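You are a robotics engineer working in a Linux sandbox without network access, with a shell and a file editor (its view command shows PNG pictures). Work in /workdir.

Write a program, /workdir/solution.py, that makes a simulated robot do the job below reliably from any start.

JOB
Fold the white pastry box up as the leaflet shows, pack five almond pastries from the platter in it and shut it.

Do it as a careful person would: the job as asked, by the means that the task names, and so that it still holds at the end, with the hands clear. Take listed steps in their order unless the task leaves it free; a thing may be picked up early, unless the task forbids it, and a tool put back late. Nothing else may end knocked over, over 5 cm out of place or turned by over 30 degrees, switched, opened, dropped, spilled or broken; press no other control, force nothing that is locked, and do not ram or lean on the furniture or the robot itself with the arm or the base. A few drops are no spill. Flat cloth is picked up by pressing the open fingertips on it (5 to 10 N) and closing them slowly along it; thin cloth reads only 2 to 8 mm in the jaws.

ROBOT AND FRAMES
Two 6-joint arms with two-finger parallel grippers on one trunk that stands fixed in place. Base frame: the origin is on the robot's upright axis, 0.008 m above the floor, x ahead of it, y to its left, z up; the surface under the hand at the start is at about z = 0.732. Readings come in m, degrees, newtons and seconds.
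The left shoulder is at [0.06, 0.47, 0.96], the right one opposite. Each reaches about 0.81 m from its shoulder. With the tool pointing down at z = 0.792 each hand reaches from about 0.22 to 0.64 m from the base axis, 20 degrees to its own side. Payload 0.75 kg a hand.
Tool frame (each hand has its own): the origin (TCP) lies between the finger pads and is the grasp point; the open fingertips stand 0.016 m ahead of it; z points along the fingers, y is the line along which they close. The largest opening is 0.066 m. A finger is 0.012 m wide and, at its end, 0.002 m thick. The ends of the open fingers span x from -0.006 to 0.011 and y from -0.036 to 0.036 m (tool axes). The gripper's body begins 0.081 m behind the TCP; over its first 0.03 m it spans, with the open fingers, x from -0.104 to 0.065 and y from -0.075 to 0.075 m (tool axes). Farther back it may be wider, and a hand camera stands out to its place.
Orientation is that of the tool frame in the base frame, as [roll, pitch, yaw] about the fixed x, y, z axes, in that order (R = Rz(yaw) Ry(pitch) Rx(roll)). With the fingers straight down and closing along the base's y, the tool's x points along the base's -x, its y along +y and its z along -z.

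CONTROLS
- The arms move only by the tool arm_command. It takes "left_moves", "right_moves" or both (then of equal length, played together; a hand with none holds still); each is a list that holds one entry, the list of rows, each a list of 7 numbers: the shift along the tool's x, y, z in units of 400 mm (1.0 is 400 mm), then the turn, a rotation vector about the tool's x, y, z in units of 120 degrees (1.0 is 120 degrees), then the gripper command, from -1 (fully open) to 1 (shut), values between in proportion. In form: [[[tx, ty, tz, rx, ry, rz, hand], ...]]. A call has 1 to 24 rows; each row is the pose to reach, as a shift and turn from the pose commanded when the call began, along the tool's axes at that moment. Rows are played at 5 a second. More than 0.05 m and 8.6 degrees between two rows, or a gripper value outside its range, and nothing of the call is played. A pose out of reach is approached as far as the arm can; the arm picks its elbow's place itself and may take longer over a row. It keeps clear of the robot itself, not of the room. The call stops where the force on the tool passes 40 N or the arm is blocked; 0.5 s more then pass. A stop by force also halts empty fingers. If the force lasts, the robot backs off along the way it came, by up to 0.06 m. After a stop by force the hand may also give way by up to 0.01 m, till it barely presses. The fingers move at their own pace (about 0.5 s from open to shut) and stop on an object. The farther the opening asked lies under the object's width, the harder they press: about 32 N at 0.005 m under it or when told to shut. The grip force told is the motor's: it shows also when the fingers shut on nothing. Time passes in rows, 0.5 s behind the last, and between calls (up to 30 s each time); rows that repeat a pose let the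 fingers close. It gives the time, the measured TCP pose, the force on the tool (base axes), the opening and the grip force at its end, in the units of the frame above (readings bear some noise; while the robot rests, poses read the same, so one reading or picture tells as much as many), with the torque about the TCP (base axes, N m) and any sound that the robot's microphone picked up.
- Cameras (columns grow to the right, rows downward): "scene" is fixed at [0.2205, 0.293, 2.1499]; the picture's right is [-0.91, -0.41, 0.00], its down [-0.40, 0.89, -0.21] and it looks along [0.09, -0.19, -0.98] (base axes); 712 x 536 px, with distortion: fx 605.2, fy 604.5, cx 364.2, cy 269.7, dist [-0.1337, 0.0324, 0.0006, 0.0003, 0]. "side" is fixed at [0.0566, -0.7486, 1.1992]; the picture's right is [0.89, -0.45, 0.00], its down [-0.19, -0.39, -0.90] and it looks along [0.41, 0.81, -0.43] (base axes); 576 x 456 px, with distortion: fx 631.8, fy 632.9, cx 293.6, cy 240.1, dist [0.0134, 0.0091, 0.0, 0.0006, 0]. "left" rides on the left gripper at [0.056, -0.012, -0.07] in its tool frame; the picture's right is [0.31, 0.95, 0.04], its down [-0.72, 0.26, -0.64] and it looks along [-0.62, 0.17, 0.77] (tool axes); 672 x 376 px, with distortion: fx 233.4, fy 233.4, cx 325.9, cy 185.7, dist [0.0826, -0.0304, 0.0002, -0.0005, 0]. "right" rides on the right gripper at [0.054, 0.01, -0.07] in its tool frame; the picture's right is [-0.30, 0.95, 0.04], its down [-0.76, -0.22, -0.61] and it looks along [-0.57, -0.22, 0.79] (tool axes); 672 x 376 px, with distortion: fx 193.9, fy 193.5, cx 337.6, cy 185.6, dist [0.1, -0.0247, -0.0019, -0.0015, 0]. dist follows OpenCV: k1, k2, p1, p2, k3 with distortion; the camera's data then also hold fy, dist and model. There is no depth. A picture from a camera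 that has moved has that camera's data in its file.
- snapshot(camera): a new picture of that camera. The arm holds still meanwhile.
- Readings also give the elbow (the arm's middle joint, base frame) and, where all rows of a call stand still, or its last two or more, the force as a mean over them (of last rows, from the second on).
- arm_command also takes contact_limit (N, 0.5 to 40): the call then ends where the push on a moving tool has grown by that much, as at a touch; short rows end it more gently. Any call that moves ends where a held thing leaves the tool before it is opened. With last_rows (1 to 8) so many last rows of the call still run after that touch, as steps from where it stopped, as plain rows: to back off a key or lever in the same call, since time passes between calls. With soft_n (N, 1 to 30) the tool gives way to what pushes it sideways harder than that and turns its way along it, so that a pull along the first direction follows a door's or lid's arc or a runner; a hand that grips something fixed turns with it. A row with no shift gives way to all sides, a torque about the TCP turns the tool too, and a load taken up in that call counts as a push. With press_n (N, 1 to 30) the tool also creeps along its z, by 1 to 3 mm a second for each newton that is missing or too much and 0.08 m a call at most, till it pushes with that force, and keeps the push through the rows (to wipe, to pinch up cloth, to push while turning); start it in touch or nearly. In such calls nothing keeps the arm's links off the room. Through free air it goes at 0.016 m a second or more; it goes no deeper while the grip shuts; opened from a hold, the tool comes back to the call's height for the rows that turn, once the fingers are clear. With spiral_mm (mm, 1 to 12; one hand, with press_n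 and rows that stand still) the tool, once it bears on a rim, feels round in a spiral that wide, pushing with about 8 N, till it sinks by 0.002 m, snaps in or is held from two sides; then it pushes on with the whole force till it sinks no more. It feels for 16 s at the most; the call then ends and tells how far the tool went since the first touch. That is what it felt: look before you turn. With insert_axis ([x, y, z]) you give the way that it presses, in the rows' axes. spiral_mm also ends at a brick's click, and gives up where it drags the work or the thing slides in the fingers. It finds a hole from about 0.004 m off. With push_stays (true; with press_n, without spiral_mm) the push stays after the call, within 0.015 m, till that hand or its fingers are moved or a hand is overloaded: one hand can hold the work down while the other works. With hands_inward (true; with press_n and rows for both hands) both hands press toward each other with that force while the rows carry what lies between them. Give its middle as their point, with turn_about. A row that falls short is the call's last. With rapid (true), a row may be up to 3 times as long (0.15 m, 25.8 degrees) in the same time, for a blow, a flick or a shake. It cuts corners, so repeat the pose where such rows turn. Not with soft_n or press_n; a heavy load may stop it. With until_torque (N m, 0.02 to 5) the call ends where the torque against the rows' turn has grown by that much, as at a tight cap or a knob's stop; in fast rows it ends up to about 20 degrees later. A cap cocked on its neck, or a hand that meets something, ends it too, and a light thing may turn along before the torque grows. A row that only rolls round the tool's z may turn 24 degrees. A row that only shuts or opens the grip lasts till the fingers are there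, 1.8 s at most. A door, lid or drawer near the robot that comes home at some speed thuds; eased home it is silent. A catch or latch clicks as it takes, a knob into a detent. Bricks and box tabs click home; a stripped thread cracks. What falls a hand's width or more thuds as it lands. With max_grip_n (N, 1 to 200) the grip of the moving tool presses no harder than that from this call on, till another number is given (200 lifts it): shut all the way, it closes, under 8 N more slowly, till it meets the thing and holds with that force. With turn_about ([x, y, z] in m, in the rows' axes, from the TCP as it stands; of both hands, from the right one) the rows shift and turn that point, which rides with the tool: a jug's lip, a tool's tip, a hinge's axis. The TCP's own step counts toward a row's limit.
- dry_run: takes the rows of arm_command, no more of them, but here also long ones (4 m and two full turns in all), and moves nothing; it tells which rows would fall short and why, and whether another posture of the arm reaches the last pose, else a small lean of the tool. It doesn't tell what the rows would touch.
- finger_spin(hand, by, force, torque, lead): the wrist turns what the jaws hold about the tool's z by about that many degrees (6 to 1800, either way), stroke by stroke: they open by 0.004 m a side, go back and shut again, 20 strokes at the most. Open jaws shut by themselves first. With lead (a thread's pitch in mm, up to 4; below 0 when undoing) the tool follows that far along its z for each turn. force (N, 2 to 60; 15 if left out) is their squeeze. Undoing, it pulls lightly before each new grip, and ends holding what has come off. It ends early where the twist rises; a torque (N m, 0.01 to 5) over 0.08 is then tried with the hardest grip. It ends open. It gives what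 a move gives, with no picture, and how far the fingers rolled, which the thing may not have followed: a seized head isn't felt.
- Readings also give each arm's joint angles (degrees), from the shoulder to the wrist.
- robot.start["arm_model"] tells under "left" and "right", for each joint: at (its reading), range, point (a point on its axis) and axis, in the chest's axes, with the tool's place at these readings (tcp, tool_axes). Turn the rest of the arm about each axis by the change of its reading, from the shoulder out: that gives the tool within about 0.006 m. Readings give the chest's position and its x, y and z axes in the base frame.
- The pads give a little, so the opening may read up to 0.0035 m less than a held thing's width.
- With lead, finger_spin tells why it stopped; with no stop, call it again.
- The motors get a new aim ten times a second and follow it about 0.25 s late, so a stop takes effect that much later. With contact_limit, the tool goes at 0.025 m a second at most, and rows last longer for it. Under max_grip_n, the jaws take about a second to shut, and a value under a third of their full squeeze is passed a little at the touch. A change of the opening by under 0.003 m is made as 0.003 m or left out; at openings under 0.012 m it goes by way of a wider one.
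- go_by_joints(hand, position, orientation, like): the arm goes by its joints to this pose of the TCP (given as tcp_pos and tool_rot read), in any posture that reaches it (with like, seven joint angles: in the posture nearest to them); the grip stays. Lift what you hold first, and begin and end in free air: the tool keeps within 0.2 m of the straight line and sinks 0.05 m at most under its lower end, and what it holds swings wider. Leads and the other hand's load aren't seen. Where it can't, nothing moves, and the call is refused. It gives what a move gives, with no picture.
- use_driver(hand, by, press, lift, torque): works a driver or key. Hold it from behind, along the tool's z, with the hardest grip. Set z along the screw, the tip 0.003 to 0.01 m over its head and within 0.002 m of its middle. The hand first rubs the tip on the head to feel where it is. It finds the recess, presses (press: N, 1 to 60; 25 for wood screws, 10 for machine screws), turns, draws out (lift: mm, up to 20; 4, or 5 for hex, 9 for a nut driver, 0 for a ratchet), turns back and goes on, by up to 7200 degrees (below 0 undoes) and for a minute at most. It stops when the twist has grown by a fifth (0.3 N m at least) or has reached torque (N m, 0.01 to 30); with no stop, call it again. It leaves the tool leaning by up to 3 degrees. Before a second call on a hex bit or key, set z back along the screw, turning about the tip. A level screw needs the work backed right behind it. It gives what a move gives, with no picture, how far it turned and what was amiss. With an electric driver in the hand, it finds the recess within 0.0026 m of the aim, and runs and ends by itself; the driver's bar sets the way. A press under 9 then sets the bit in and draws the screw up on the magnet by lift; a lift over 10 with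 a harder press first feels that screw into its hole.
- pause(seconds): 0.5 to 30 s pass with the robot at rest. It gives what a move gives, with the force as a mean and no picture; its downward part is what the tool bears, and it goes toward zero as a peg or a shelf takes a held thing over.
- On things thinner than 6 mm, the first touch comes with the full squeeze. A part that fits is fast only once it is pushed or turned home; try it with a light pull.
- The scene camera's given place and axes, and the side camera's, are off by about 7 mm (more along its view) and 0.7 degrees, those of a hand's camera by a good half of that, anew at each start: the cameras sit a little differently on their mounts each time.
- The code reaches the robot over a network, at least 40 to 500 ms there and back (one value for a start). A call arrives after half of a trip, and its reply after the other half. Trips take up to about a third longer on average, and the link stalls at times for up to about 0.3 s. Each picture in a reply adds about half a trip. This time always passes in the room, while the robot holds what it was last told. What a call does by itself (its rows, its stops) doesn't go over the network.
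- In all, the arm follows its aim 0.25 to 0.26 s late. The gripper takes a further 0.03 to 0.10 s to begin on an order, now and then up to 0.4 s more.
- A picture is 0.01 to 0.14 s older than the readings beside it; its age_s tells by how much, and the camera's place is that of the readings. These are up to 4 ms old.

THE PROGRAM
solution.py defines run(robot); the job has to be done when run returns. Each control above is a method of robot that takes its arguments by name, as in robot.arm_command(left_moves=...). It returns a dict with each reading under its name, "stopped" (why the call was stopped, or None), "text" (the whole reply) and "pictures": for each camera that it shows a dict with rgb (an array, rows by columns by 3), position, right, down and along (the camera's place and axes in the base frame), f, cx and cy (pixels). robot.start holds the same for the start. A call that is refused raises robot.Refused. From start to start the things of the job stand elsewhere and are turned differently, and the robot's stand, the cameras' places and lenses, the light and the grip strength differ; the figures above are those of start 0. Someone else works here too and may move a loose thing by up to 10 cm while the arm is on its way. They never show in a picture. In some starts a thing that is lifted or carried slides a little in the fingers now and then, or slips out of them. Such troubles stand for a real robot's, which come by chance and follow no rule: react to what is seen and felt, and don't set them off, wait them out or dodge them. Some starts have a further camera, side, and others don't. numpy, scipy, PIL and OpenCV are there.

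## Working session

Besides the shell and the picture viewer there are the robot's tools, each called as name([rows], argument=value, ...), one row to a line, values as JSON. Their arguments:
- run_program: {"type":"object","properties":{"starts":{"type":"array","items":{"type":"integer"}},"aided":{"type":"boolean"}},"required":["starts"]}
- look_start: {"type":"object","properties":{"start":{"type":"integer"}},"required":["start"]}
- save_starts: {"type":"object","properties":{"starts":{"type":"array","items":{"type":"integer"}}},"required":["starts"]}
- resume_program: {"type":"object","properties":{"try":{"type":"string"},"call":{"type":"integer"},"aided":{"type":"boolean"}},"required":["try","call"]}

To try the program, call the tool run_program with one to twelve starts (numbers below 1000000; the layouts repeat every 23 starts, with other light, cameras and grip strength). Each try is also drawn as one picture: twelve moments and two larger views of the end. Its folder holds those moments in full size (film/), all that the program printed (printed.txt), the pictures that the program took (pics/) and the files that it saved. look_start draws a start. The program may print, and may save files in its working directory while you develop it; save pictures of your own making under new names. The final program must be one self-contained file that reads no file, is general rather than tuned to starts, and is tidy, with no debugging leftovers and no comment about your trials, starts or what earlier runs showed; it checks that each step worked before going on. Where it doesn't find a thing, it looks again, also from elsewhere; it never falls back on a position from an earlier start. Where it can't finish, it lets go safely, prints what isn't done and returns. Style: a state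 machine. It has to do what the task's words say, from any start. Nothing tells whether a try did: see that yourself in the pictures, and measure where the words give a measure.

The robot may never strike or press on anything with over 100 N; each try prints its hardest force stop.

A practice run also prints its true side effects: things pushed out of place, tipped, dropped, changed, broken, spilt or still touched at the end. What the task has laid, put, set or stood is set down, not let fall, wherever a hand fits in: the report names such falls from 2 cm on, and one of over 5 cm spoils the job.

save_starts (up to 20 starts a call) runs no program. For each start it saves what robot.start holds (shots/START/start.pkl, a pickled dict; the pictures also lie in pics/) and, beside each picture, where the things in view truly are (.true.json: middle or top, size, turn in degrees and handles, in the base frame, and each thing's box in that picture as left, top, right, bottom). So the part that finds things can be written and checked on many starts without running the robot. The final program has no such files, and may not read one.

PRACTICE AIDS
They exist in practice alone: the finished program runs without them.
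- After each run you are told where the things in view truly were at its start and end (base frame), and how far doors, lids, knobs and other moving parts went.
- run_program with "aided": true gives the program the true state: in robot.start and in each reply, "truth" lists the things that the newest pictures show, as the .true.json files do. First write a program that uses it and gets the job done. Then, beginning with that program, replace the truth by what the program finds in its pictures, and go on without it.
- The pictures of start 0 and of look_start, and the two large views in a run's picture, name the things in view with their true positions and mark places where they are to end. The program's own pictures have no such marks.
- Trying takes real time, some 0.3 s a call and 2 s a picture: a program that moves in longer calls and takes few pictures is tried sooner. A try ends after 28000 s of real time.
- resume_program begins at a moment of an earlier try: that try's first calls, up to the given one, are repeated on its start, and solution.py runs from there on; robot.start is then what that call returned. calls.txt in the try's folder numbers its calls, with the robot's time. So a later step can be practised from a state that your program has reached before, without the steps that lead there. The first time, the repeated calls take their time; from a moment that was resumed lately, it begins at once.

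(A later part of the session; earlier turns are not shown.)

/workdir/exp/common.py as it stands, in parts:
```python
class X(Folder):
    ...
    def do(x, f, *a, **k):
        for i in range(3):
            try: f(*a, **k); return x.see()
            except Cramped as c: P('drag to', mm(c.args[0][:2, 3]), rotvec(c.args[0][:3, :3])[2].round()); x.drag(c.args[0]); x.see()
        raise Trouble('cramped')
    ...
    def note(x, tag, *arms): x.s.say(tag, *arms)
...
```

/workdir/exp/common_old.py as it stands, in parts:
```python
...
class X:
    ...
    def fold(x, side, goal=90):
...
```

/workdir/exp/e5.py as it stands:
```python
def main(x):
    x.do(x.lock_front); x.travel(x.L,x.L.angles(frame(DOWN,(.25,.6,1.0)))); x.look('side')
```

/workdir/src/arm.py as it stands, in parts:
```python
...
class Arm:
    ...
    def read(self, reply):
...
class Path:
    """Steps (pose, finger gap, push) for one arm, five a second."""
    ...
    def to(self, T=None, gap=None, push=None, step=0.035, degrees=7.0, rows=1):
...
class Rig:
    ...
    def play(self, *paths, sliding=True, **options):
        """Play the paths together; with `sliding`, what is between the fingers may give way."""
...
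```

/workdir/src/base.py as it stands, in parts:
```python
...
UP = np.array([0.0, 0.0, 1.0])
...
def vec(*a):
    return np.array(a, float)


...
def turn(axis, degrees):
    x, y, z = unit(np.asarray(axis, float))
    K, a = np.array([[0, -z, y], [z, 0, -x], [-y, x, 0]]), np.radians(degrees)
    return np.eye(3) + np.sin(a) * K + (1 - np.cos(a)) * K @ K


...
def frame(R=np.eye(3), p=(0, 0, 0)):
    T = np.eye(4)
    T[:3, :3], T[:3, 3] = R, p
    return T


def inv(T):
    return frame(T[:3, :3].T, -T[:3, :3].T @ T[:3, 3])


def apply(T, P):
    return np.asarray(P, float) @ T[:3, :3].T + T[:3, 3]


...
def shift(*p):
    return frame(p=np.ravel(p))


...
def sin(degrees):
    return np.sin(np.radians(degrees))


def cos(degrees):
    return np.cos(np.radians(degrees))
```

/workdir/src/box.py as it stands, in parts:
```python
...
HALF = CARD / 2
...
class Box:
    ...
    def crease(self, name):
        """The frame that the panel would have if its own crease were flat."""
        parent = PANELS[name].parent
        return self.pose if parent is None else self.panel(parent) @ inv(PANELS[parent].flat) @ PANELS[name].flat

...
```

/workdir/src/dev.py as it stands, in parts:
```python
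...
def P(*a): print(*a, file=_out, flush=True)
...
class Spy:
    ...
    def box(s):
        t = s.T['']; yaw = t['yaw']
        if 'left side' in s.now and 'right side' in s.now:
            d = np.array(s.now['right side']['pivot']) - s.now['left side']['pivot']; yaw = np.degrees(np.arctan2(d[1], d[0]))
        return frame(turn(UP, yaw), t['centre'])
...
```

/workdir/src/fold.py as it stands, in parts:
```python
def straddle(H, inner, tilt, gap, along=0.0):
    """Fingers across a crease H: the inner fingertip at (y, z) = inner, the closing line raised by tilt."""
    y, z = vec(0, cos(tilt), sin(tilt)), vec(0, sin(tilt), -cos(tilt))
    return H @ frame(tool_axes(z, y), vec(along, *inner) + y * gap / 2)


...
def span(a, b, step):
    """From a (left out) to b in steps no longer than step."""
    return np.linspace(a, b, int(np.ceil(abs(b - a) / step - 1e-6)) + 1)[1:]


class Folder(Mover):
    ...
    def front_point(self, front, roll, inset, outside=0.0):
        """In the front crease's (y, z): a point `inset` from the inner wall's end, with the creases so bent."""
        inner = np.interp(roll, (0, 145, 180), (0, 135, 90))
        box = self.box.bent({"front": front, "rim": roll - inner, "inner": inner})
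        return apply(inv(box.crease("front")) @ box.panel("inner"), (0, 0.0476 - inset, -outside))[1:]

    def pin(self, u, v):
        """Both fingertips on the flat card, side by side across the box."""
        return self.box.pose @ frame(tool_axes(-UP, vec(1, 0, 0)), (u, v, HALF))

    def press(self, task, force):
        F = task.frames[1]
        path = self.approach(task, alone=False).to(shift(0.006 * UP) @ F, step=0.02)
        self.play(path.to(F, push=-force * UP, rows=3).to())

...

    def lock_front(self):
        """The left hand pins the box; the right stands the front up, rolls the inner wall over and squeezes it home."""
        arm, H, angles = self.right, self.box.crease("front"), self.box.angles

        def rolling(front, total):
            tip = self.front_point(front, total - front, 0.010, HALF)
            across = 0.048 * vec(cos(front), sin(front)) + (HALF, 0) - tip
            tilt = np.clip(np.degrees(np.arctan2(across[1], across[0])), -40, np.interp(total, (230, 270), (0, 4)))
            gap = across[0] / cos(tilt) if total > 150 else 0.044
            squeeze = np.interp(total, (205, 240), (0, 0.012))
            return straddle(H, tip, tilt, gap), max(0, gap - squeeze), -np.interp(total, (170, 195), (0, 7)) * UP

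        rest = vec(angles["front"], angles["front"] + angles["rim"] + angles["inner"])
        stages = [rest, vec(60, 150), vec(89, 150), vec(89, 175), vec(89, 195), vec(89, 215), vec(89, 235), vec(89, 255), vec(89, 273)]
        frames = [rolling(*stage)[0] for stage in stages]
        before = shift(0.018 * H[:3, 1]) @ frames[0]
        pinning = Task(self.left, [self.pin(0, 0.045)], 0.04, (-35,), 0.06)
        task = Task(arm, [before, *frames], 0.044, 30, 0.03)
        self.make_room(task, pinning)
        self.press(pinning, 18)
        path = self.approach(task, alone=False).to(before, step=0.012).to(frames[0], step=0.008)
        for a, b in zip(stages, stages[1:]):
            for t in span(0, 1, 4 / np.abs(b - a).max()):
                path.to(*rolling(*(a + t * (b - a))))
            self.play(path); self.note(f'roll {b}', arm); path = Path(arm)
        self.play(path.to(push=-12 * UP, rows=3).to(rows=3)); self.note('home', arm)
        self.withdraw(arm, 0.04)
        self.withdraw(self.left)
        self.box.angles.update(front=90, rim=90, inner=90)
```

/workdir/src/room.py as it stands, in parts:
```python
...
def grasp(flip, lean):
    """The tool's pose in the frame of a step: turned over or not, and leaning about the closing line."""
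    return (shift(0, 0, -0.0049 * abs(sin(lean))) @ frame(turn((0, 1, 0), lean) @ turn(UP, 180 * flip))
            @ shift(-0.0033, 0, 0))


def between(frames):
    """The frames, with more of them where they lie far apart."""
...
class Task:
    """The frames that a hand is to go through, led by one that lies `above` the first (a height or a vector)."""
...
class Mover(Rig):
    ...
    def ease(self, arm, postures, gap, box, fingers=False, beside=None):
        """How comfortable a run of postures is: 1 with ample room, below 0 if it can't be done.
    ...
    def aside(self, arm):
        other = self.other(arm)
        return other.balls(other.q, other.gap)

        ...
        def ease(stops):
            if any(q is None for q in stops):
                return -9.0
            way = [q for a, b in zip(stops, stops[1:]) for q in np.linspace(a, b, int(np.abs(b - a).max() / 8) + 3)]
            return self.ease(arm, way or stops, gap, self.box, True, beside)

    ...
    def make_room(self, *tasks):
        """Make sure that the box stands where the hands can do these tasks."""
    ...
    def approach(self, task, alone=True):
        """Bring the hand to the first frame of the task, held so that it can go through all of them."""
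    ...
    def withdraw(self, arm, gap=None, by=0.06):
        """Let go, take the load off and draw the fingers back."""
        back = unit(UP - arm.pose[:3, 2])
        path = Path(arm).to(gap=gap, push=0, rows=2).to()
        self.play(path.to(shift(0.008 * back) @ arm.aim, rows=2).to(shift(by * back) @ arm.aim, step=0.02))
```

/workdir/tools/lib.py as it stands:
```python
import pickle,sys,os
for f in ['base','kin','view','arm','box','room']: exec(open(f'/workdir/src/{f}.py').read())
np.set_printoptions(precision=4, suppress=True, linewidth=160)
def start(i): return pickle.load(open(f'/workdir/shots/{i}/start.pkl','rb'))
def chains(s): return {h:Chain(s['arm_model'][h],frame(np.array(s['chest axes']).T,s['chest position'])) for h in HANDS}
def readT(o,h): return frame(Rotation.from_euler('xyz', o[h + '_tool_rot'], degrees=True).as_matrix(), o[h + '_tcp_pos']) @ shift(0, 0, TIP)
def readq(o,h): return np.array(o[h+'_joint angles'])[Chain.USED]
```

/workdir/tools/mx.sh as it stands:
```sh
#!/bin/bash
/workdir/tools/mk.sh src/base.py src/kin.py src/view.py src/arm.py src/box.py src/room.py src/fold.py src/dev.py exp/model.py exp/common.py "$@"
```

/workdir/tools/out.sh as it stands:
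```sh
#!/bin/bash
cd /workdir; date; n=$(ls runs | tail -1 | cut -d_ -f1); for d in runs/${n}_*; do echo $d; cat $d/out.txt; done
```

resume_program(try="035_start2", call=174, aided=true)

```text
start 2: the program ran to its end; ended at 486 s after 24 calls; force stops 0; side effects: pillow box inner is still touched; picture: runs/038_start2/film.png
truly, at the start (base frame, m): white pastry box middle [0.411, 0.2, 0.741], turned 0.0 degrees; almond pastry middle [0.442, -0.242, 0.756], turned -24.0 degrees; white pastry box inside top [0.411, 0.201, 0.743], turned 0.0 degrees; almond pastry middle [0.414, -0.311, 0.756], turned 137.0 degrees; almond pastry middle [0.486, -0.195, 0.756], turned -28.0 degrees; almond pastry middle [0.548, -0.107, 0.756], turned -23.0 degrees; almond pastry middle [0.532, -0.158, 0.756], turned 157.0 degrees; white pastry box left front ear middle [0.274, 0.083, 0.741], turned to -0.0 degrees (shut 90.0, open 0.0); white pastry box front wall middle [0.41, 0.083, 0.741], turned to -0.0 degrees (shut 90.0, open 0.0); white pastry box wall top middle [0.41, 0.055, 0.741], turned to -0.0 degrees (shut 90.0, open 0.0); white pastry box left side middle [0.275, 0.201, 0.741], turned to 0.0 degrees (shut 90.0, open 0.0); white pastry box inner wall middle [0.41, 0.028, 0.741], turned to -0.0 degrees (shut 90.0, open 0.0); platter middle [0.49, -0.202, 0.745], turned 145.0 degrees; white pastry box left back ear middle [0.276, 0.316, 0.741], turned to 0.0 degrees (shut 90.0, open 0.0); white pastry box back wall middle [0.412, 0.316, 0.741], turned to -0.0 degrees (shut 90.0, open 0.0); white pastry box right front ear middle [0.546, 0.081, 0.741], turned to -0.0 degrees (shut 90.0, open 0.0)
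truly, at the end (base frame, m): white pastry box middle [0.389, 0.111, 0.741], turned 0.0 degrees; almond pastry middle [0.442, -0.242, 0.756], turned -24.0 degrees; white pastry box inside top [0.389, 0.112, 0.743], turned 0.0 degrees; almond pastry middle [0.414, -0.311, 0.756], turned 137.0 degrees; almond pastry middle [0.486, -0.195, 0.756], turned -28.0 degrees; almond pastry middle [0.548, -0.107, 0.756], turned -23.0 degrees; almond pastry middle [0.532, -0.158, 0.756], turned 157.0 degrees; white pastry box inner wall middle [0.388, -0.001, 0.804], turned to 75.0 degrees (shut 90.0, open 0.0); white pastry box wall top middle [0.388, -0.014, 0.783], turned to 1.6 degrees (shut 90.0, open 0.0); white pastry box front wall middle [0.388, 0.004, 0.761], turned to 51.4 degrees (shut 90.0, open 0.0); white pastry box left front ear middle [0.299, 0.017, 0.772], turned to 77.4 degrees (shut 90.0, open 0.0); white pastry box right front ear middle [0.475, 0.017, 0.77], turned to 80.2 degrees (shut 90.0, open 0.0); white pastry box left side middle [0.272, 0.111, 0.765], turned to 77.1 degrees (shut 90.0, open 0.0); white pastry box right side middle [0.504, 0.11, 0.766], turned to 80.9 degrees (shut 90.0, open 0.0); white pastry box left back ear middle [0.297, 0.21, 0.771], turned to 67.2 degrees (shut 90.0, open 0.0); white pastry box right back ear middle [0.48, 0.208, 0.77], turned to 67.9 degrees (shut 90.0, open 0.0)
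truly, parts that move: white pastry box left front ear turns from 90 (shut) to 0 (open) degrees: -0 at the start, -0 to 106.7 on the way, 77.4 at the end; white pastry box front wall turns from 90 (shut) to 0 (open) degrees: -0 at the start, -0 to 93 on the way, 51.4 at the end; white pastry box wall top turns from 90 (shut) to 0 (open) degrees: -0 at the start, -0 to 5 on the way, 1.6 at the end; white pastry box left side turns from 90 (shut) to 0 (open) degrees: 0 at the start, 0 to 85 on the way, 77.1 at the end; white pastry box inner wall turns from 90 (shut) to 0 (open) degrees: -0 at the start, -0 to 108.7 on the way, 75 at the end; white pastry box left back ear turns from 90 (shut) to 0 (open) degrees: 0 at the start, 0 to 67.2 on the way, 67.2 at the end; white pastry box back wall turns from 90 (shut) to 0 (open) degrees: -0 at the start, -0 to 0.1 on the way, -0 at the end; white pastry box right front ear turns from 90 (shut) to 0 (open) degrees: -0 at the start, -0 to 103.5 on the way, 80.2 at the end
```

```bash
cd /workdir && tools/out.sh
```

```text
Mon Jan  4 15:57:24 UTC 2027
runs/038_start2
  6 see B389,119,741 0/0 fw=32 iw=73 lbe=67 ls=73 rbe=68 rfe=67 rs=72
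 10 roll [ 60. 150.] r3,-105,54 e3,-2,-1 F-8,-8,5 g43/0 B390,118,741 0/0 fw=55 iw=92 lfe=74 ls=70 rfe=76 wt=3
 11 roll [ 89. 150.] r2,-78,64 e2,-2,2 F-10,-14,7 g44/1  fw=84 iw=70 lfe=91 rfe=89 wt=1
 12 roll [ 89. 175.] r2,-71,63 e3,3,8 F-7,-12,7 g41/1  fw=90 iw=73 lfe=100 rfe=98
 13 roll [ 89. 195.] r2,-67,64 e2,7,16 F-8,-11,14 g39/2  fw=93 iw=77 lfe=107 ls=74 rfe=104 rs=75
 14 roll [ 89. 215.] r2,-65,61 e2,11,25 F10,20,15 g32/3  fw=91 iw=83 lfe=105 rfe=101
 15 roll [ 89. 235.] r2,-64,61 e2,16,35 F2,8,23 g17/4  fw=83 iw=89 lfe=96 ls=76 rfe=91 rs=77
 16 roll [ 89. 255.] r2,-64,60 e2,20,42 F-11,-14,22 g10/5  fw=80 iw=94 lfe=91 ls=78 rfe=87 rs=78 wt=3
 17 roll [ 89. 273.] r2,-68,53 e2,22,41 F14,29,20 g0/18  iw=104 ls=84 rs=83 wt=5
 18 home r2,-68,51 e2,21,39 F-4,-1,18 g0/18  iw=109 lfe=90 ls=85 rs=84
 22 see B389,111,741 0/0 fw=51 iw=75 lfe=77 ls=77 rfe=80 rs=81 wt=2
```

```bash
cd /workdir
python3 - <<'E'
s=open('src/fold.py').read()
i=s.index('    def lock_front(self):')
s=s[:i]+'''    def lock_front(self):
        """The left hand pins the box; the right stands the front up, rolls the inner wall over and squeezes it home."""
        arm, H, angles = self.right, self.box.crease("front"), self.box.angles

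        def rolling(front, total):
            tip = self.front_point(front, total - front, 0.010, HALF)
            across = 0.048 * vec(cos(front), sin(front)) + (HALF, 0) - tip
            tilt = np.clip(np.degrees(np.arctan2(across[1], across[0])), -40, np.interp(total, (230, 270), (0, 4)))
            gap = across[0] / cos(tilt) if total > 150 else 0.044
            return straddle(H, tip, tilt, gap), gap

        def reached(front):
            tip = apply(inv(H) @ arm.tips, (0, -arm.gap / 2, 0))[1:] - 0.056 * vec(cos(front), sin(front))
            return np.degrees(np.arctan2(tip[1], tip[0])) % 360 + 2

        rest = vec(angles["front"], angles["front"] + angles["rim"] + angles["inner"])
        stages = [rest, vec(60, 150), vec(83, 150), vec(83, 165)]
        frames = [rolling(*stage)[0] for stage in stages + [(83, 195), (90, 230), (90, 273)]]
        before = shift(0.018 * H[:3, 1]) @ frames[0]
        pinning = Task(self.left, [self.pin(0, 0.045)], 0.04, (-35,), 0.06)
        task = Task(arm, [before, *frames], 0.044, 30, 0.03)
        self.make_room(task, pinning)
        self.press(pinning, 18)
        path = self.approach(task, alone=False).to(before, step=0.012).to(frames[0], step=0.008)
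        for a, b in zip(stages, stages[1:]):
            for t in span(0, 1, 4 / np.abs(b - a).max()):
                path.to(*rolling(*(a + t * (b - a))))
        self.play(path); self.note('stood', arm)
        total, force = 165, 6
        for _ in range(22):
            front = np.interp(total, (195, 220), (83, 90))
            F, gap = rolling(front, min(273, total + 7))
            squeeze = force * max(0, sin(total - 180)) / 1500
            self.play(Path(arm).to(F, max(0, gap - squeeze), -force * max(0.3, cos(total - 180)) * UP, rows=3).to())
            now = reached(front); self.note(f'{force} N {now:.0f}', arm)
            force = min(24, force + 3) if now < total + 4 else force
            total = max(now, 165)
            if arm.gap < 0.0105:
                break
        self.play(Path(arm).to(rolling(90, 273)[0], 0, push=-12 * UP, rows=3).to(rows=3)); self.note('home', arm)
        self.withdraw(arm, 0.04)
        self.withdraw(self.left)
        self.box.angles.update(front=90, rim=90, inner=90)
'''
open('src/fold.py','w').write(s)
E
tools/mx.sh exp/e5.py; A='{"side":73,"ear":70,"front":33,"inner":74}' B=.389,.119 python3 tools/mock.py; cat /tmp/mock/out.txt | tail -3
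```

```text
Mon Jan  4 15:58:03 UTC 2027
mock ok 25 calls 50 s
 21 12 N 250 r-22,-164,19 e0,0,0 F0,0,10 g13/10  
 22 12 N 253 r-22,-164,19 e0,1,1 F0,0,10 g10/10  
 23 home r-25,-174,1 e-3,-4,-10 F0,0,10 g0/10  
```

resume_program(try="035_start2", call=174, aided=true)

```text
start 2: the program ran to its end; ended at 498 s after 32 calls; force stops 0; side effects: none; picture: runs/039_start2/film.png
truly, at the start (base frame, m): white pastry box middle [0.411, 0.2, 0.741], turned 0.0 degrees; almond pastry middle [0.442, -0.242, 0.756], turned -24.0 degrees; white pastry box inside top [0.411, 0.201, 0.743], turned 0.0 degrees; almond pastry middle [0.414, -0.311, 0.756], turned 137.0 degrees; almond pastry middle [0.486, -0.195, 0.756], turned -28.0 degrees; almond pastry middle [0.548, -0.107, 0.756], turned -23.0 degrees; almond pastry middle [0.532, -0.158, 0.756], turned 157.0 degrees; white pastry box left front ear middle [0.274, 0.083, 0.741], turned to -0.0 degrees (shut 90.0, open 0.0); white pastry box front wall middle [0.41, 0.083, 0.741], turned to -0.0 degrees (shut 90.0, open 0.0); white pastry box wall top middle [0.41, 0.055, 0.741], turned to -0.0 degrees (shut 90.0, open 0.0); white pastry box left side middle [0.275, 0.201, 0.741], turned to 0.0 degrees (shut 90.0, open 0.0); white pastry box inner wall middle [0.41, 0.028, 0.741], turned to -0.0 degrees (shut 90.0, open 0.0); platter middle [0.49, -0.202, 0.745], turned 145.0 degrees; white pastry box left back ear middle [0.276, 0.316, 0.741], turned to 0.0 degrees (shut 90.0, open 0.0); white pastry box back wall middle [0.412, 0.316, 0.741], turned to -0.0 degrees (shut 90.0, open 0.0); white pastry box right front ear middle [0.546, 0.081, 0.741], turned to -0.0 degrees (shut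 90.0, open 0.0)
truly, at the end (base frame, m): white pastry box middle [0.39, 0.116, 0.741], turned 0.0 degrees; almond pastry middle [0.442, -0.242, 0.756], turned -24.0 degrees; white pastry box inside top [0.39, 0.118, 0.743], turned 0.0 degrees; almond pastry middle [0.414, -0.311, 0.756], turned 137.0 degrees; almond pastry middle [0.486, -0.195, 0.756], turned -28.0 degrees; almond pastry middle [0.548, -0.107, 0.756], turned -23.0 degrees; almond pastry middle [0.532, -0.158, 0.756], turned 157.0 degrees; white pastry box inner wall middle [0.391, 0.015, 0.796], turned to 76.9 degrees (shut 90.0, open 0.0); white pastry box wall top middle [0.391, -0.007, 0.783], turned to 28.9 degrees (shut 90.0, open 0.0); white pastry box front wall middle [0.391, 0.009, 0.761], turned to 51.0 degrees (shut 90.0, open 0.0); white pastry box left front ear middle [0.302, 0.022, 0.771], turned to 77.8 degrees (shut 90.0, open 0.0); white pastry box right front ear middle [0.477, 0.023, 0.77], turned to 80.3 degrees (shut 90.0, open 0.0); white pastry box left side middle [0.274, 0.116, 0.766], turned to 77.9 degrees (shut 90.0, open 0.0); white pastry box right side middle [0.506, 0.116, 0.766], turned to 81.2 degrees (shut 90.0, open 0.0); white pastry box left back ear middle [0.299, 0.215, 0.771], turned to 67.2 degrees (shut 90.0, open 0.0); white pastry box right back ear middle [0.48, 0.215, 0.769], turned to 67.9 degrees (shut 90.0, open 0.0)
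truly, parts that move: white pastry box left front ear turns from 90 (shut) to 0 (open) degrees: -0 at the start, -0 to 93.9 on the way, 77.8 at the end; white pastry box front wall turns from 90 (shut) to 0 (open) degrees: -0 at the start, -0 to 90.7 on the way, 51 at the end; white pastry box wall top turns from 90 (shut) to 0 (open) degrees: -0 at the start, -0 to 58.9 on the way, 28.9 at the end; white pastry box left side turns from 90 (shut) to 0 (open) degrees: 0 at the start, 0 to 90.6 on the way, 77.9 at the end; white pastry box inner wall turns from 90 (shut) to 0 (open) degrees: -0 at the start, -0 to 137 on the way, 76.9 at the end; white pastry box left back ear turns from 90 (shut) to 0 (open) degrees: 0 at the start, 0 to 67.2 on the way, 67.2 at the end; white pastry box back wall turns from 90 (shut) to 0 (open) degrees: -0 at the start, -0 to 0.1 on the way, 0 at the end; white pastry box right front ear turns from 90 (shut) to 0 (open) degrees: -0 at the start, -0 to 91.1 on the way, 80.3 at the end
```

```bash
cd /workdir && tools/out.sh
```

```text
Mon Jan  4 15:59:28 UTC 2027
runs/039_start2
  6 see B389,119,741 0/0 fw=32 iw=73 lbe=67 ls=73 rbe=68 rfe=67 rs=72
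 11 stood r2,-79,63 e3,1,5 F-9,-13,6 g42/2 B390,118,741 0/0 fw=82 iw=75 lfe=91 ls=70 rfe=89 wt=2
 12 6 N 162 r2,-78,63 e2,2,7 F-6,-9,10 g42/2  iw=77 lfe=94 rfe=91
 13 9 N 164 r2,-78,61 e2,1,6 F-1,-1,12 g42/2  iw=79
 14 12 N 165 r2,-78,60 e2,1,5 F3,4,14 g42/3  iw=82 ls=72
 15 15 N 167 r2,-79,59 e2,0,3 F2,1,15 g42/4  iw=84 rs=74
 16 18 N 168 r2,-81,58 e2,-2,3 F-3,-7,18 g42/4  fw=80 iw=87 lfe=91 ls=74 rfe=88
 17 21 N 170 r2,-81,57 e2,-2,2 F-4,-8,20 g43/4  iw=90 rs=76
 18 24 N 173 r2,-82,56 e2,-3,2 F-4,-8,24 g43/5  iw=92 ls=77
 19 24 N 176 r2,-82,55 e2,-3,2 F1,-1,24 g43/5  iw=95 ls=78 rs=78
 20 24 N 186 r2,-82,50 e2,-3,-2 F-2,-5,20 g42/5  fw=78 iw=102 ls=83 rs=82 wt=5
 21 24 N 211 r1,-83,37 e0,-4,-12 F-4,-6,15 g39/5 B389,118,741 0/0 fw=83 iw=122 lfe=89 ls=90 rfe=89 rs=89 wt=7
 22 24 N 240 r-5,-79,18 e-6,-3,-16 F-1,0,10 g24/3 B389,116,741 0/0 fw=91 iw=137 wt=18
 23 24 N 250 r-6,-81,15 e-6,-1,-6 F-13,-16,11 g18/19  iw=133 wt=30
 24 24 N 256 r-5,-83,14 e-6,-1,-3 F-13,-17,10 g14/23  iw=129 wt=42
 25 24 N 261 r-5,-85,12 e-5,-2,-3 F-14,-21,10 g10/18  iw=124 wt=54
 26 home r-4,-87,11 e-5,1,-1 F-11,-13,14 g9/16 B389,117,741 0/0 iw=120 wt=59
 30 see B390,116,741 0/0 fw=51 iw=77 lfe=78 ls=78 rfe=80 rs=81 wt=29
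```

```bash
cd /workdir
python3 - <<'E'
s=open('src/fold.py').read()
s=s.replace('''self.note('home', arm)
        self.withdraw(arm, 0.04)
''','''self.note('home', arm)
        self.play(Path(arm).to(push=-26 * UP, rows=4).to(rows=5)); self.note('26', arm)
        self.withdraw(self.left, by=0.08)
        top = shift(0.053 * UP) @ self.pin(0.075, -0.087)
        self.press(Task(self.left, [top], 0, (-20, -30, -40), 0.03), 8); self.note('top', self.left)
        for force in (15, 22, 28, 34):
            self.play(Path(self.left).to(push=-force * UP, rows=3).to(rows=4)); self.note(f'top {force}', self.left)
        self.withdraw(arm, 0.04)
''')
s=s.replace("total, force = 165, 6","total, force = 165, 12")
open('src/fold.py','w').write(s)
E
tools/mx.sh exp/e5.py; A='{"side":73,"ear":70,"front":33,"inner":74}' B=.389,.119 python3 tools/mock.py; cat /tmp/mock/out.txt | tail -3
```

```text
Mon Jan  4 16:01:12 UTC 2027
mock ok 17 calls 37 s
    raise Trouble(f"the {arm.name} hand has no room")
<run_path>.Trouble: the left hand has no room
```

```bash
cd /workdir && sed -i 's/return straddle(H, tip, tilt, gap), gap$/return straddle(H, tip, tilt, gap, 0.06), gap/; s/self.pin(0.075, -0.087)/self.pin(0.085, -0.087)/' src/fold.py && tools/mx.sh exp/e5.py; A='{"side":73,"ear":70,"front":33,"inner":74}' B=.389,.119 python3 tools/mock.py; cat /tmp/mock/out.txt | tail -3
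```

```text
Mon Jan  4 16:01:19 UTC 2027
mock ok 27 calls 59 s
 23 top 22 l49,-154,18 e-14,14,-36 F0,0,10 g0/10  
 24 top 28 l44,-149,6 e-20,18,-49 F0,0,10 g0/10  
 25 top 34 l38,-145,-6 e-26,23,-61 F0,0,10 g0/10  
```

resume_program(try="035_start2", call=174, aided=true)

```text
start 2: the program ran to its end; ended at 506 s after 34 calls; force stops 1, the hardest at 48 N; side effects: pillow box is still touched; pillow box inner is still touched; pillow box right back ear is still touched; picture: runs/040_start2/film.png
truly, at the start (base frame, m): white pastry box middle [0.411, 0.2, 0.741], turned 0.0 degrees; almond pastry middle [0.442, -0.242, 0.756], turned -24.0 degrees; white pastry box inside top [0.411, 0.201, 0.743], turned 0.0 degrees; almond pastry middle [0.414, -0.311, 0.756], turned 137.0 degrees; almond pastry middle [0.486, -0.195, 0.756], turned -28.0 degrees; almond pastry middle [0.548, -0.107, 0.756], turned -23.0 degrees; almond pastry middle [0.532, -0.158, 0.756], turned 157.0 degrees; white pastry box left front ear middle [0.274, 0.083, 0.741], turned to -0.0 degrees (shut 90.0, open 0.0); white pastry box front wall middle [0.41, 0.083, 0.741], turned to -0.0 degrees (shut 90.0, open 0.0); white pastry box wall top middle [0.41, 0.055, 0.741], turned to -0.0 degrees (shut 90.0, open 0.0); white pastry box left side middle [0.275, 0.201, 0.741], turned to 0.0 degrees (shut 90.0, open 0.0); white pastry box inner wall middle [0.41, 0.028, 0.741], turned to -0.0 degrees (shut 90.0, open 0.0); platter middle [0.49, -0.202, 0.745], turned 145.0 degrees; white pastry box left back ear middle [0.276, 0.316, 0.741], turned to 0.0 degrees (shut 90.0, open 0.0); white pastry box back wall middle [0.412, 0.316, 0.741], turned to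 -0.0 degrees (shut 90.0, open 0.0); white pastry box right front ear middle [0.546, 0.081, 0.741], turned to -0.0 degrees (shut 90.0, open 0.0)
truly, at the end (base frame, m): white pastry box middle [0.389, 0.114, 0.741], turned 0.0 degrees; almond pastry middle [0.442, -0.242, 0.756], turned -24.0 degrees; white pastry box inside top [0.389, 0.116, 0.743], turned 0.0 degrees; almond pastry middle [0.414, -0.311, 0.756], turned 137.0 degrees; almond pastry middle [0.486, -0.195, 0.756], turned -28.0 degrees; almond pastry middle [0.548, -0.107, 0.756], turned -23.0 degrees; almond pastry middle [0.532, -0.158, 0.756], turned 157.0 degrees; white pastry box left front ear middle [0.308, 0.026, 0.766], turned to 90.0 degrees (shut 90.0, open 0.0); white pastry box right front ear middle [0.471, 0.027, 0.765], turned to 90.0 degrees (shut 90.0, open 0.0); white pastry box front wall middle [0.39, 0.023, 0.766], turned to 90.5 degrees (shut 90.0, open 0.0); white pastry box inner wall middle [0.39, 0.03, 0.77], turned to 120.4 degrees (shut 90.0, open 0.0); white pastry box wall top middle [0.39, 0.026, 0.792], turned to 56.9 degrees (shut 90.0, open 0.0); white pastry box right side middle [0.5, 0.115, 0.766], turned to 91.8 degrees (shut 90.0, open 0.0); white pastry box left side middle [0.278, 0.114, 0.766], turned to 89.9 degrees (shut 90.0, open 0.0); white pastry box right back ear middle [0.479, 0.221, 0.765], turned to 48.1 degrees (shut 90.0, open 0.0); white pastry box back wall middle [0.389, 0.231, 0.741], turned to 0.0 degrees (shut 90.0, open 0.0)
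truly, parts that move: white pastry box left front ear turns from 90 (shut) to 0 (open) degrees: -0 at the start, -0 to 94.6 on the way, 90 at the end; white pastry box front wall turns from 90 (shut) to 0 (open) degrees: -0 at the start, -0 to 90.7 on the way, 90.5 at the end; white pastry box wall top turns from 90 (shut) to 0 (open) degrees: -0 at the start, -0 to 60.8 on the way, 56.9 at the end; white pastry box left side turns from 90 (shut) to 0 (open) degrees: 0 at the start, 0 to 90.7 on the way, 89.9 at the end; white pastry box inner wall turns from 90 (shut) to 0 (open) degrees: -0 at the start, -0 to 137.5 on the way, 120.4 at the end; white pastry box left back ear turns from 90 (shut) to 0 (open) degrees: 0 at the start, 0 to 67.2 on the way, 67.2 at the end; white pastry box back wall turns from 90 (shut) to 0 (open) degrees: -0 at the start, -0 to 0.1 on the way, 0 at the end; white pastry box right front ear turns from 90 (shut) to 0 (open) degrees: -0 at the start, -0 to 90 on the way, 90 at the end
```

```bash
cd /workdir && tools/out.sh
```

```text
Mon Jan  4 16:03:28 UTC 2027
runs/040_start2
  6 see B389,119,741 0/0 fw=32 iw=73 lbe=67 ls=73 rbe=68 rfe=67 rs=72
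 11 stood r-59,-79,62 e2,1,5 F-7,-11,5 g42/3 B390,118,741 0/0 fw=83 lfe=92 ls=71 wt=2
 12 12 N 163 r-58,-78,62 e2,2,6 F-4,-7,16 g42/3  iw=77 lfe=95
 13 15 N 165 r-58,-79,60 e2,0,5 F-4,-6,16 g42/3  iw=80 ls=72
 14 18 N 166 r-58,-79,59 e2,0,4 F6,8,19 g42/4  iw=83 rs=74
 15 21 N 168 r-58,-81,58 e2,-2,3 F-3,-6,20 g43/5  fw=80 iw=86 lfe=92 ls=74
 16 24 N 171 r-59,-82,57 e2,-3,2 F-4,-7,22 g43/5  iw=90 rs=76
 17 24 N 174 r-59,-82,55 e2,-3,2 F-4,-7,23 g43/5  iw=92 ls=77
 18 24 N 185 r-59,-82,49 e2,-4,-3 F-2,-8,19 g43/5  fw=78 iw=102 lfe=90 ls=82 rs=82 wt=5
 19 24 N 211 r-59,-83,37 e0,-4,-12 F-2,-4,14 g39/5 B389,118,741 0/0 fw=83 iw=122 ls=90 rs=90 wt=7
 20 24 N 240 r-63,-81,20 e-3,-4,-14 F-4,-3,10 g23/3 B389,117,741 0/0 fw=91 iw=138 wt=17
 21 24 N 249 r-65,-81,17 e-4,-2,-5 F-11,-17,11 g19/18 B389,116,741 1/0 iw=134 wt=27
 22 24 N 255 r-64,-84,15 e-4,-2,-2 F-11,-18,11 g15/20  iw=130 wt=38
 23 24 N 258 r-64,-85,14 e-4,-2,-1 F-11,-19,10 g13/15  iw=127 wt=45
 24 24 N 263 r-64,-86,13 e-4,-3,-1 F-10,-17,11 g10/23  iw=124 wt=54
 25 home r-64,-87,13 e-4,0,1 F7,13,17 g9/23  iw=121 wt=59
 26 26 r-64,-87,9 e-4,-1,-3 F-8,-12,23 g9/24  
 29 top l81,-78,41 e-5,5,-14 F-3,3,4 g0/18 B389,115,741 0/0 iw=119 rfe=90 wt=60
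 30 top 15 l75,-74,30 e-10,10,-25 F3,0,4 g0/18  
 31 top 22 l69,-69,14 e-17,15,-41 F0,0,5 g0/18  
 32 top 28 l68,-67,10 e-18,16,-45 F4,-2,10 g0/18  rbe=66
 33 top 34 l66,-66,9 e-20,17,-46 F0,-1,19 g0/18  rs=91
   ! 34 stopped in row 2 (right hand): the force on the tool passed its limit at 48 N (the readings are from after the stop); the commanded pose is now the measured one
on.py", line 626, in withdraw
    self.play(path.to(shift(0.008 * back) @ arm.aim, rows=2).to(shift(by * back) @ arm.aim, step=0.02))
    ~~~~~~~~~^^^^^^^^^^^^^^^^^^^^^^^^^^^^^^^^^^^^^^^^^^^^^^^^^^^^^^^^^^^^^^^^^^^^^^^^^^^^^^^^^^^^^^^^^^
  File "solution.py", line 358, in play
    raise Trouble(str(reply["stopped"]))
<run_path>.Trouble: stopped in row 2 (right hand): the force on the tool passed its limit at 48 N (the readings are from after the stop); the commanded pose is now the measured one
```

```bash
cd /workdir && python3 - <<'E'
s=open('src/fold.py').read()
a=s.index("        self.play(Path(arm).to(push=-26 * UP"); b=s.index("        self.box.angles.update(front=90")
s=s[:a]+'''        self.play(Path(arm).to(push=-6 * UP, rows=2))
        self.withdraw(self.left, by=0.08)
        top = shift(0.053 * UP) @ self.pin(0.085, -0.093)
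        self.press(Task(self.left, [top], 0, (-20, -30, -40), 0.03), 2); self.note('top', self.left)
        for force in (8, 15, 22, 28, 34):
            self.play(Path(self.left).to(push=-force * UP, rows=3).to(rows=4)); self.note(f'top {force}', self.left)
        self.play(Path(self.left).to(push=0, rows=5))
        self.withdraw(self.left)
        self.withdraw(arm, 0.04)
'''+s[b:]
open('src/fold.py','w').write(s)
E
tools/mx.sh exp/e5.py; A='{"side":73,"ear":70,"front":33,"inner":74}' B=.389,.119 python3 tools/mock.py; cat /tmp/mock/out.txt | tail -1
```

```text
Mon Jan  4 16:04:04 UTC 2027
mock ok 29 calls 61 s
 26 top 34 l38,-150,-7 e-26,23,-62 F0,0,10 g0/10  
```

resume_program(try="035_start2", call=174, aided=true)

```text
start 2: the program ran to its end; ended at 494 s after 30 calls; force stops 0; side effects: pillow box front is still touched; pillow box inner is still touched; picture: runs/041_start2/film.png
truly, at the start (base frame, m): white pastry box middle [0.411, 0.2, 0.741], turned 0.0 degrees; almond pastry middle [0.442, -0.242, 0.756], turned -24.0 degrees; white pastry box inside top [0.411, 0.201, 0.743], turned 0.0 degrees; almond pastry middle [0.414, -0.311, 0.756], turned 137.0 degrees; almond pastry middle [0.486, -0.195, 0.756], turned -28.0 degrees; almond pastry middle [0.548, -0.107, 0.756], turned -23.0 degrees; almond pastry middle [0.532, -0.158, 0.756], turned 157.0 degrees; white pastry box left front ear middle [0.274, 0.083, 0.741], turned to -0.0 degrees (shut 90.0, open 0.0); white pastry box front wall middle [0.41, 0.083, 0.741], turned to -0.0 degrees (shut 90.0, open 0.0); white pastry box wall top middle [0.41, 0.055, 0.741], turned to -0.0 degrees (shut 90.0, open 0.0); white pastry box left side middle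 [0.275, 0.201, 0.741], turned to 0.0 degrees (shut 90.0, open 0.0); white pastry box inner wall middle [0.41, 0.028, 0.741], turned to -0.0 degrees (shut 90.0, open 0.0); platter middle [0.49, -0.202, 0.745], turned 145.0 degrees; white pastry box left back ear middle [0.276, 0.316, 0.741], turned to 0.0 degrees (shut 90.0, open 0.0); white pastry box back wall middle [0.412, 0.316, 0.741], turned to -0.0 degrees (shut 90.0, open 0.0); white pastry box right front ear middle [0.546, 0.081, 0.741], turned to -0.0 degrees (shut 90.0, open 0.0)
truly, at the end (base frame, m): white pastry box middle [0.39, 0.115, 0.741], turned 1.0 degrees; almond pastry middle [0.442, -0.242, 0.756], turned -24.0 degrees; white pastry box inside top [0.389, 0.117, 0.743], turned 1.0 degrees; almond pastry middle [0.414, -0.311, 0.756], turned 137.0 degrees; almond pastry middle [0.486, -0.195, 0.756], turned -28.0 degrees; almond pastry middle [0.548, -0.107, 0.756], turned -23.0 degrees; almond pastry middle [0.532, -0.158, 0.756], turned 157.0 degrees; white pastry box left front ear middle [0.308, 0.026, 0.766], turned to 90.0 degrees (shut 90.0, open 0.0); white pastry box inner wall middle [0.39, 0.03, 0.77], turned to 120.6 degrees (shut 90.0, open 0.0); white pastry box front wall middle [0.39, 0.024, 0.766], turned to 90.6 degrees (shut 90.0, open 0.0); white pastry box wall top middle [0.39, 0.027, 0.792], turned to 58.8 degrees (shut 90.0, open 0.0); white pastry box back wall middle [0.388, 0.231, 0.741], turned to 0.0 degrees (shut 90.0, open 0.0); white pastry box left side middle [0.278, 0.114, 0.766], turned to 90.7 degrees (shut 90.0, open 0.0); white pastry box left back ear middle [0.303, 0.213, 0.766], turned to 67.2 degrees (shut 90.0, open 0.0); white pastry box right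 back ear middle [0.474, 0.214, 0.766], turned to 67.9 degrees (shut 90.0, open 0.0); white pastry box right front ear middle [0.472, 0.027, 0.766], turned to 90.0 degrees (shut 90.0, open 0.0)
truly, parts that move: white pastry box left front ear turns from 90 (shut) to 0 (open) degrees: -0 at the start, -0 to 94.5 on the way, 90 at the end; white pastry box front wall turns from 90 (shut) to 0 (open) degrees: -0 at the start, -0 to 90.6 on the way, 90.6 at the end; white pastry box wall top turns from 90 (shut) to 0 (open) degrees: -0 at the start, -0 to 58.8 on the way, 58.8 at the end; white pastry box left side turns from 90 (shut) to 0 (open) degrees: 0 at the start, 0 to 90.7 on the way, 90.7 at the end; white pastry box inner wall turns from 90 (shut) to 0 (open) degrees: -0 at the start, -0 to 138.3 on the way, 120.6 at the end; white pastry box left back ear turns from 90 (shut) to 0 (open) degrees: 0 at the start, 0 to 67.2 on the way, 67.2 at the end; white pastry box back wall turns from 90 (shut) to 0 (open) degrees: -0 at the start, -0 to 0.1 on the way, 0 at the end; white pastry box right front ear turns from 90 (shut) to 0 (open) degrees: -0 at the start, -0 to 90 on the way, 90 at the end
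```

```bash
cd /workdir && tools/out.sh | tail -n +15
```

```text
 22 24 N 254 r-63,-82,18 e-4,-3,1 F-15,-24,15 g17/21  iw=132 wt=32
 23 24 N 256 r-63,-83,18 e-4,-2,2 F-3,-6,13 g16/18  iw=130 wt=37
 24 24 N 258 r-62,-84,17 e-3,-3,2 F-10,-18,14 g14/15  iw=128 wt=41
 25 24 N 262 r-62,-85,16 e-3,-3,2 F-14,-25,14 g12/23  iw=126 wt=48
 26 24 N 265 r-62,-86,14 e-3,-3,2 F-3,-6,13 g9/22  iw=122 wt=58
 27 home r-62,-86,14 e-3,-2,2 F-2,-2,12 g9/23  
r("xyz", degrees=True).tolist()))
        ^^^^^^^^^^^^^^^^^^^^^^^^^^^^^^^^^^^^^^^^^^^^^^^^^^^^^^^^^^^^^^^^^^^^^^^^^^^^^^^^^^^^^
  File "solution.py", line 931, in f
    s.n += 1; o = getattr(s.r, name)(**kw); s.upd(o)
                  ~~~~~~~~~~~~~~~~~~^^^^^^
           ~~~~~~~~~~~~^^
Refused: it found no way there; nothing moved
```

```bash
cd /workdir && sed -i 's/\[top\], 0, (-20, -30, -40), 0.03), 2)/[top], 0, (-30, -40), vec(0.02, 0.05, 0.04)), 2)/' src/fold.py && tools/mx.sh exp/e5.py; A='{"side":73,"ear":70,"front":33,"inner":74}' B=.389,.119 python3 tools/mock.py; cat /tmp/mock/out.txt | tail -1
```

```text
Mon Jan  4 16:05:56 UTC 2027
mock ok 29 calls 62 s
 26 top 34 l39,-153,-5 e-25,21,-60 F0,0,10 g0/10  
```

resume_program(try="035_start2", call=174, aided=true)

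```text
start 2: the program ran to its end; ended at 521 s after 42 calls; force stops 0; side effects: pillow box front is still touched; pillow box inner is still touched; picture: runs/042_start2/film.png
truly, at the start (base frame, m): white pastry box middle [0.411, 0.2, 0.741], turned 0.0 degrees; almond pastry middle [0.442, -0.242, 0.756], turned -24.0 degrees; white pastry box inside top [0.411, 0.201, 0.743], turned 0.0 degrees; almond pastry middle [0.414, -0.311, 0.756], turned 137.0 degrees; almond pastry middle [0.486, -0.195, 0.756], turned -28.0 degrees; almond pastry middle [0.548, -0.107, 0.756], turned -23.0 degrees; almond pastry middle [0.532, -0.158, 0.756], turned 157.0 degrees; white pastry box left front ear middle [0.274, 0.083, 0.741], turned to -0.0 degrees (shut 90.0, open 0.0); white pastry box front wall middle [0.41, 0.083, 0.741], turned to -0.0 degrees (shut 90.0, open 0.0); white pastry box wall top middle [0.41, 0.055, 0.741], turned to -0.0 degrees (shut 90.0, open 0.0); white pastry box left side middle [0.275, 0.201, 0.741], turned to 0.0 degrees (shut 90.0, open 0.0); white pastry box inner wall middle [0.41, 0.028, 0.741], turned to -0.0 degrees (shut 90.0, open 0.0); platter middle [0.49, -0.202, 0.745], turned 145.0 degrees; white pastry box left back ear middle [0.276, 0.316, 0.741], turned to 0.0 degrees (shut 90.0, open 0.0); white pastry box back wall middle [0.412, 0.316, 0.741], turned to -0.0 degrees (shut 90.0, open 0.0); white pastry box right front ear middle [0.546, 0.081, 0.741], turned to -0.0 degrees (shut 90.0, open 0.0)
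truly, at the end (base frame, m): white pastry box middle [0.391, 0.104, 0.792], turned 0.0 degrees; almond pastry middle [0.442, -0.242, 0.756], turned -24.0 degrees; white pastry box inside top [0.391, 0.106, 0.793], turned 0.0 degrees; almond pastry middle [0.414, -0.311, 0.756], turned 137.0 degrees; almond pastry middle [0.486, -0.195, 0.756], turned -28.0 degrees; almond pastry middle [0.548, -0.107, 0.756], turned -23.0 degrees; almond pastry middle [0.532, -0.158, 0.756], turned 157.0 degrees; white pastry box left front ear middle [0.313, 0.019, 0.837], turned to 89.0 degrees (shut 90.0, open 0.0); white pastry box inner wall middle [0.397, 0.034, 0.842], turned to 99.8 degrees (shut 90.0, open 0.0); white pastry box front wall middle [0.395, 0.013, 0.828], turned to 82.0 degrees (shut 90.0, open 0.0); white pastry box wall top middle [0.399, 0.014, 0.855], turned to 31.5 degrees (shut 90.0, open 0.0); white pastry box left side middle [0.282, 0.106, 0.829], turned to 89.2 degrees (shut 90.0, open 0.0); white pastry box right front ear middle [0.477, 0.02, 0.818], turned to 89.0 degrees (shut 90.0, open 0.0); white pastry box left back ear middle [0.306, 0.205, 0.814], turned to 67.1 degrees (shut 90.0, open 0.0); white pastry box right side middle [0.505, 0.108, 0.803], turned to 89.2 degrees (shut 90.0, open 0.0); white pastry box back wall middle [0.388, 0.219, 0.777], turned to 0.4 degrees (shut 90.0, open 0.0)
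truly, parts that move: white pastry box left front ear turns from 90 (shut) to 0 (open) degrees: -0 at the start, -0 to 94.4 on the way, 89 at the end; white pastry box front wall turns from 90 (shut) to 0 (open) degrees: -0 at the start, -0 to 90.7 on the way, 82 at the end; white pastry box wall top turns from 90 (shut) to 0 (open) degrees: -0 at the start, -0 to 59.9 on the way, 31.5 at the end; white pastry box left side turns from 90 (shut) to 0 (open) degrees: 0 at the start, 0 to 90.7 on the way, 89.2 at the end; white pastry box inner wall turns from 90 (shut) to 0 (open) degrees: -0 at the start, -0 to 137.5 on the way, 99.8 at the end; white pastry box left back ear turns from 90 (shut) to 0 (open) degrees: 0 at the start, 0 to 67.2 on the way, 67.1 at the end; white pastry box back wall turns from 90 (shut) to 0 (open) degrees: -0 at the start, -0 to 0.4 on the way, 0.4 at the end; white pastry box right front ear turns from 90 (shut) to 0 (open) degrees: -0 at the start, -0 to 90 on the way, 89 at the end
```

```bash
cd /workdir && tools/out.sh | tail -n +15
```

```text
 22 24 N 249 r-65,-81,17 e-6,-2,-4 F-5,-6,10 g19/20 B388,116,741 1/0 iw=133 wt=28
 23 24 N 252 r-65,-82,16 e-6,-1,-2 F-12,-15,9 g17/14  iw=131 wt=35
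 24 24 N 258 r-64,-84,14 e-5,-2,-2 F-13,-20,11 g13/23  iw=128 wt=44
 25 24 N 262 r-64,-86,13 e-5,-2,-1 F-10,-15,12 g10/17  iw=123 wt=54
 26 home r-65,-86,13 e-5,0,1 F5,12,19 g9/23 B389,116,741 1/0 iw=121 wt=59
 30 top l85,-93,54 e0,0,-1 F-8,6,4 g0/18 B389,117,741 1/0 rfe=90
 31 top 8 l83,-94,53 e-2,-2,-2 F0,-2,7 g0/18  
 32 top 15 l79,-97,50 e-6,-3,-5 F-2,-3,11 g0/18 B388,118,741 1/0 
 33 top 22 l79,-97,50 e-6,-3,-5 F2,-5,18 g0/18  
 34 top 28 l79,-97,50 e-6,-3,-5 F6,-9,25 g0/18  
 35 top 34 l79,-97,50 e-6,-3,-5 F3,-8,30 g0/18  
 40 see B391,104,792 0/10 fw=82 iw=100 wt=31
```

```bash
cd /workdir && python3 - <<'E'
s=open('src/fold.py').read()
s=s.replace("top = shift(0.053 * UP) @ self.pin(0.085, -0.093)","top = shift(0.053 * UP) @ self.pin(0.095, -0.0875) @ frame(turn((1, 0, 0), 20))")
s=s.replace("[top], 0, (-30, -40), vec(0.02, 0.05, 0.04)), 2)","[top], 0, (0,), vec(0.02, 0.07, 0.04)), 2)")
s=s.replace("        self.withdraw(arm, 0.04)\n","        self.play(Path(arm).to(gap=0.04, rows=4).to(rows=4)); self.note('open', arm)\n")
open('src/fold.py','w').write(s)
E
cat > exp/e5.py <<'E'
def main(x):
    x.do(x.lock_front)
E
tools/mx.sh exp/e5.py; A='{"side":73,"ear":70,"front":33,"inner":74}' B=.389,.119 python3 tools/mock.py; cat /tmp/mock/out.txt | tail -2
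```

```text
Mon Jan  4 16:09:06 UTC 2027
mock ok 18 calls 37 s
<run_path>.Trouble: the left hand has no room
```

```bash
cd /workdir && cat > /tmp/dbg.py <<'E'
def main(x):
    oa=x.approach
    def ap(task,alone=True):
        arm=task.arm
        if task.gap==0:
          for yaw in (0,20,-20):
            for tilt in (0,5,10,15,20):
              for lean in (0,-8):
                top = shift(0.053 * UP) @ x.pin(0.095, -0.0875) @ frame(turn(UP,yaw)@turn((1, 0, 0), tilt))
                o=[]
                for flip in (0,1):
                    G=grasp(flip,lean); ps=[arm.angles(F@G) for F in between([shift(0,.03,.03)@top,top])]
                    o+=[round(x.ease(arm,ps,task.gap,None),2),round(x.ease(arm,ps,task.gap,x.box,beside=x.aside(arm)),2)]
                P(yaw,tilt,lean,*o)
        return oa(task,alone)
    x.approach=ap
    x.do(x.lock_front)
E
tools/mx.sh /tmp/dbg.py; A='{"side":73,"ear":70,"front":33,"inner":74}' B=.389,.119 python3 tools/mock.py; grep -v " N " /tmp/mock/out.txt | head -36
```

```text
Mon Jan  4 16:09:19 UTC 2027
mock ok 18 calls 37 s
  4 see B411,200,741 0/0 i=73 lbe=70 lfe=70 ls=73 rfe=70
  9 stood r-80,-157,64 e2,4,7 F0,0,10 g42/10  
 17 home r-84,-176,1 e-3,-6,-11 F0,0,10 g0/10  
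0 0 0 -9.0 -9.0 -9.0 -9.0
0 0 -8 0.78 -1.42 0.97 -1.36
0 5 0 -9.0 -9.0 -9.0 -9.0
0 5 -8 -9.0 -9.0 0.2 -0.84
0 10 0 -9.0 -9.0 -9.0 -9.0
0 10 -8 -9.0 -9.0 -9.0 -9.0
0 15 0 -9.0 -9.0 -9.0 -9.0
0 15 -8 -9.0 -9.0 -9.0 -9.0
0 20 0 -9.0 -9.0 -9.0 -9.0
0 20 -8 -9.0 -9.0 -9.0 -9.0
20 0 0 -9.0 -9.0 -9.0 -9.0
20 0 -8 0.35 -0.76 0.51 -0.48
20 5 0 -9.0 -9.0 -9.0 -9.0
20 5 -8 -9.0 -9.0 -9.0 -9.0
20 10 0 -9.0 -9.0 -9.0 -9.0
20 10 -8 -9.0 -9.0 -9.0 -9.0
20 15 0 -9.0 -9.0 -9.0 -9.0
20 15 -8 -9.0 -9.0 -9.0 -9.0
20 20 0 -9.0 -9.0 -9.0 -9.0
20 20 -8 -9.0 -9.0 -9.0 -9.0
-20 0 0 -9.0 -9.0 -9.0 -9.0
-20 0 -8 1.0 -1.28 1.0 -1.5
-20 5 0 -9.0 -9.0 -9.0 -9.0
-20 5 -8 0.64 -0.87 0.91 -1.07
-20 10 0 -9.0 -9.0 -9.0 -9.0
-20 10 -8 -2.23 -2.23 0.47 -0.56
-20 15 0 -9.0 -9.0 -9.0 -9.0
-20 15 -8 -9.0 -9.0 -9.0 -9.0
-20 20 0 -9.0 -9.0 -9.0 -9.0
-20 20 -8 -9.0 -9.0 -9.0 -9.0
.note('top', self.left)
    ~~~~~~~~~~^^^^^^^^^^^^^^^^^^^^^^^^^^^^^^^^^^^^^^^^^^^^^^^^^^^^^^^^^^^
  File "/workdir/solution.py", line 829, in press
```

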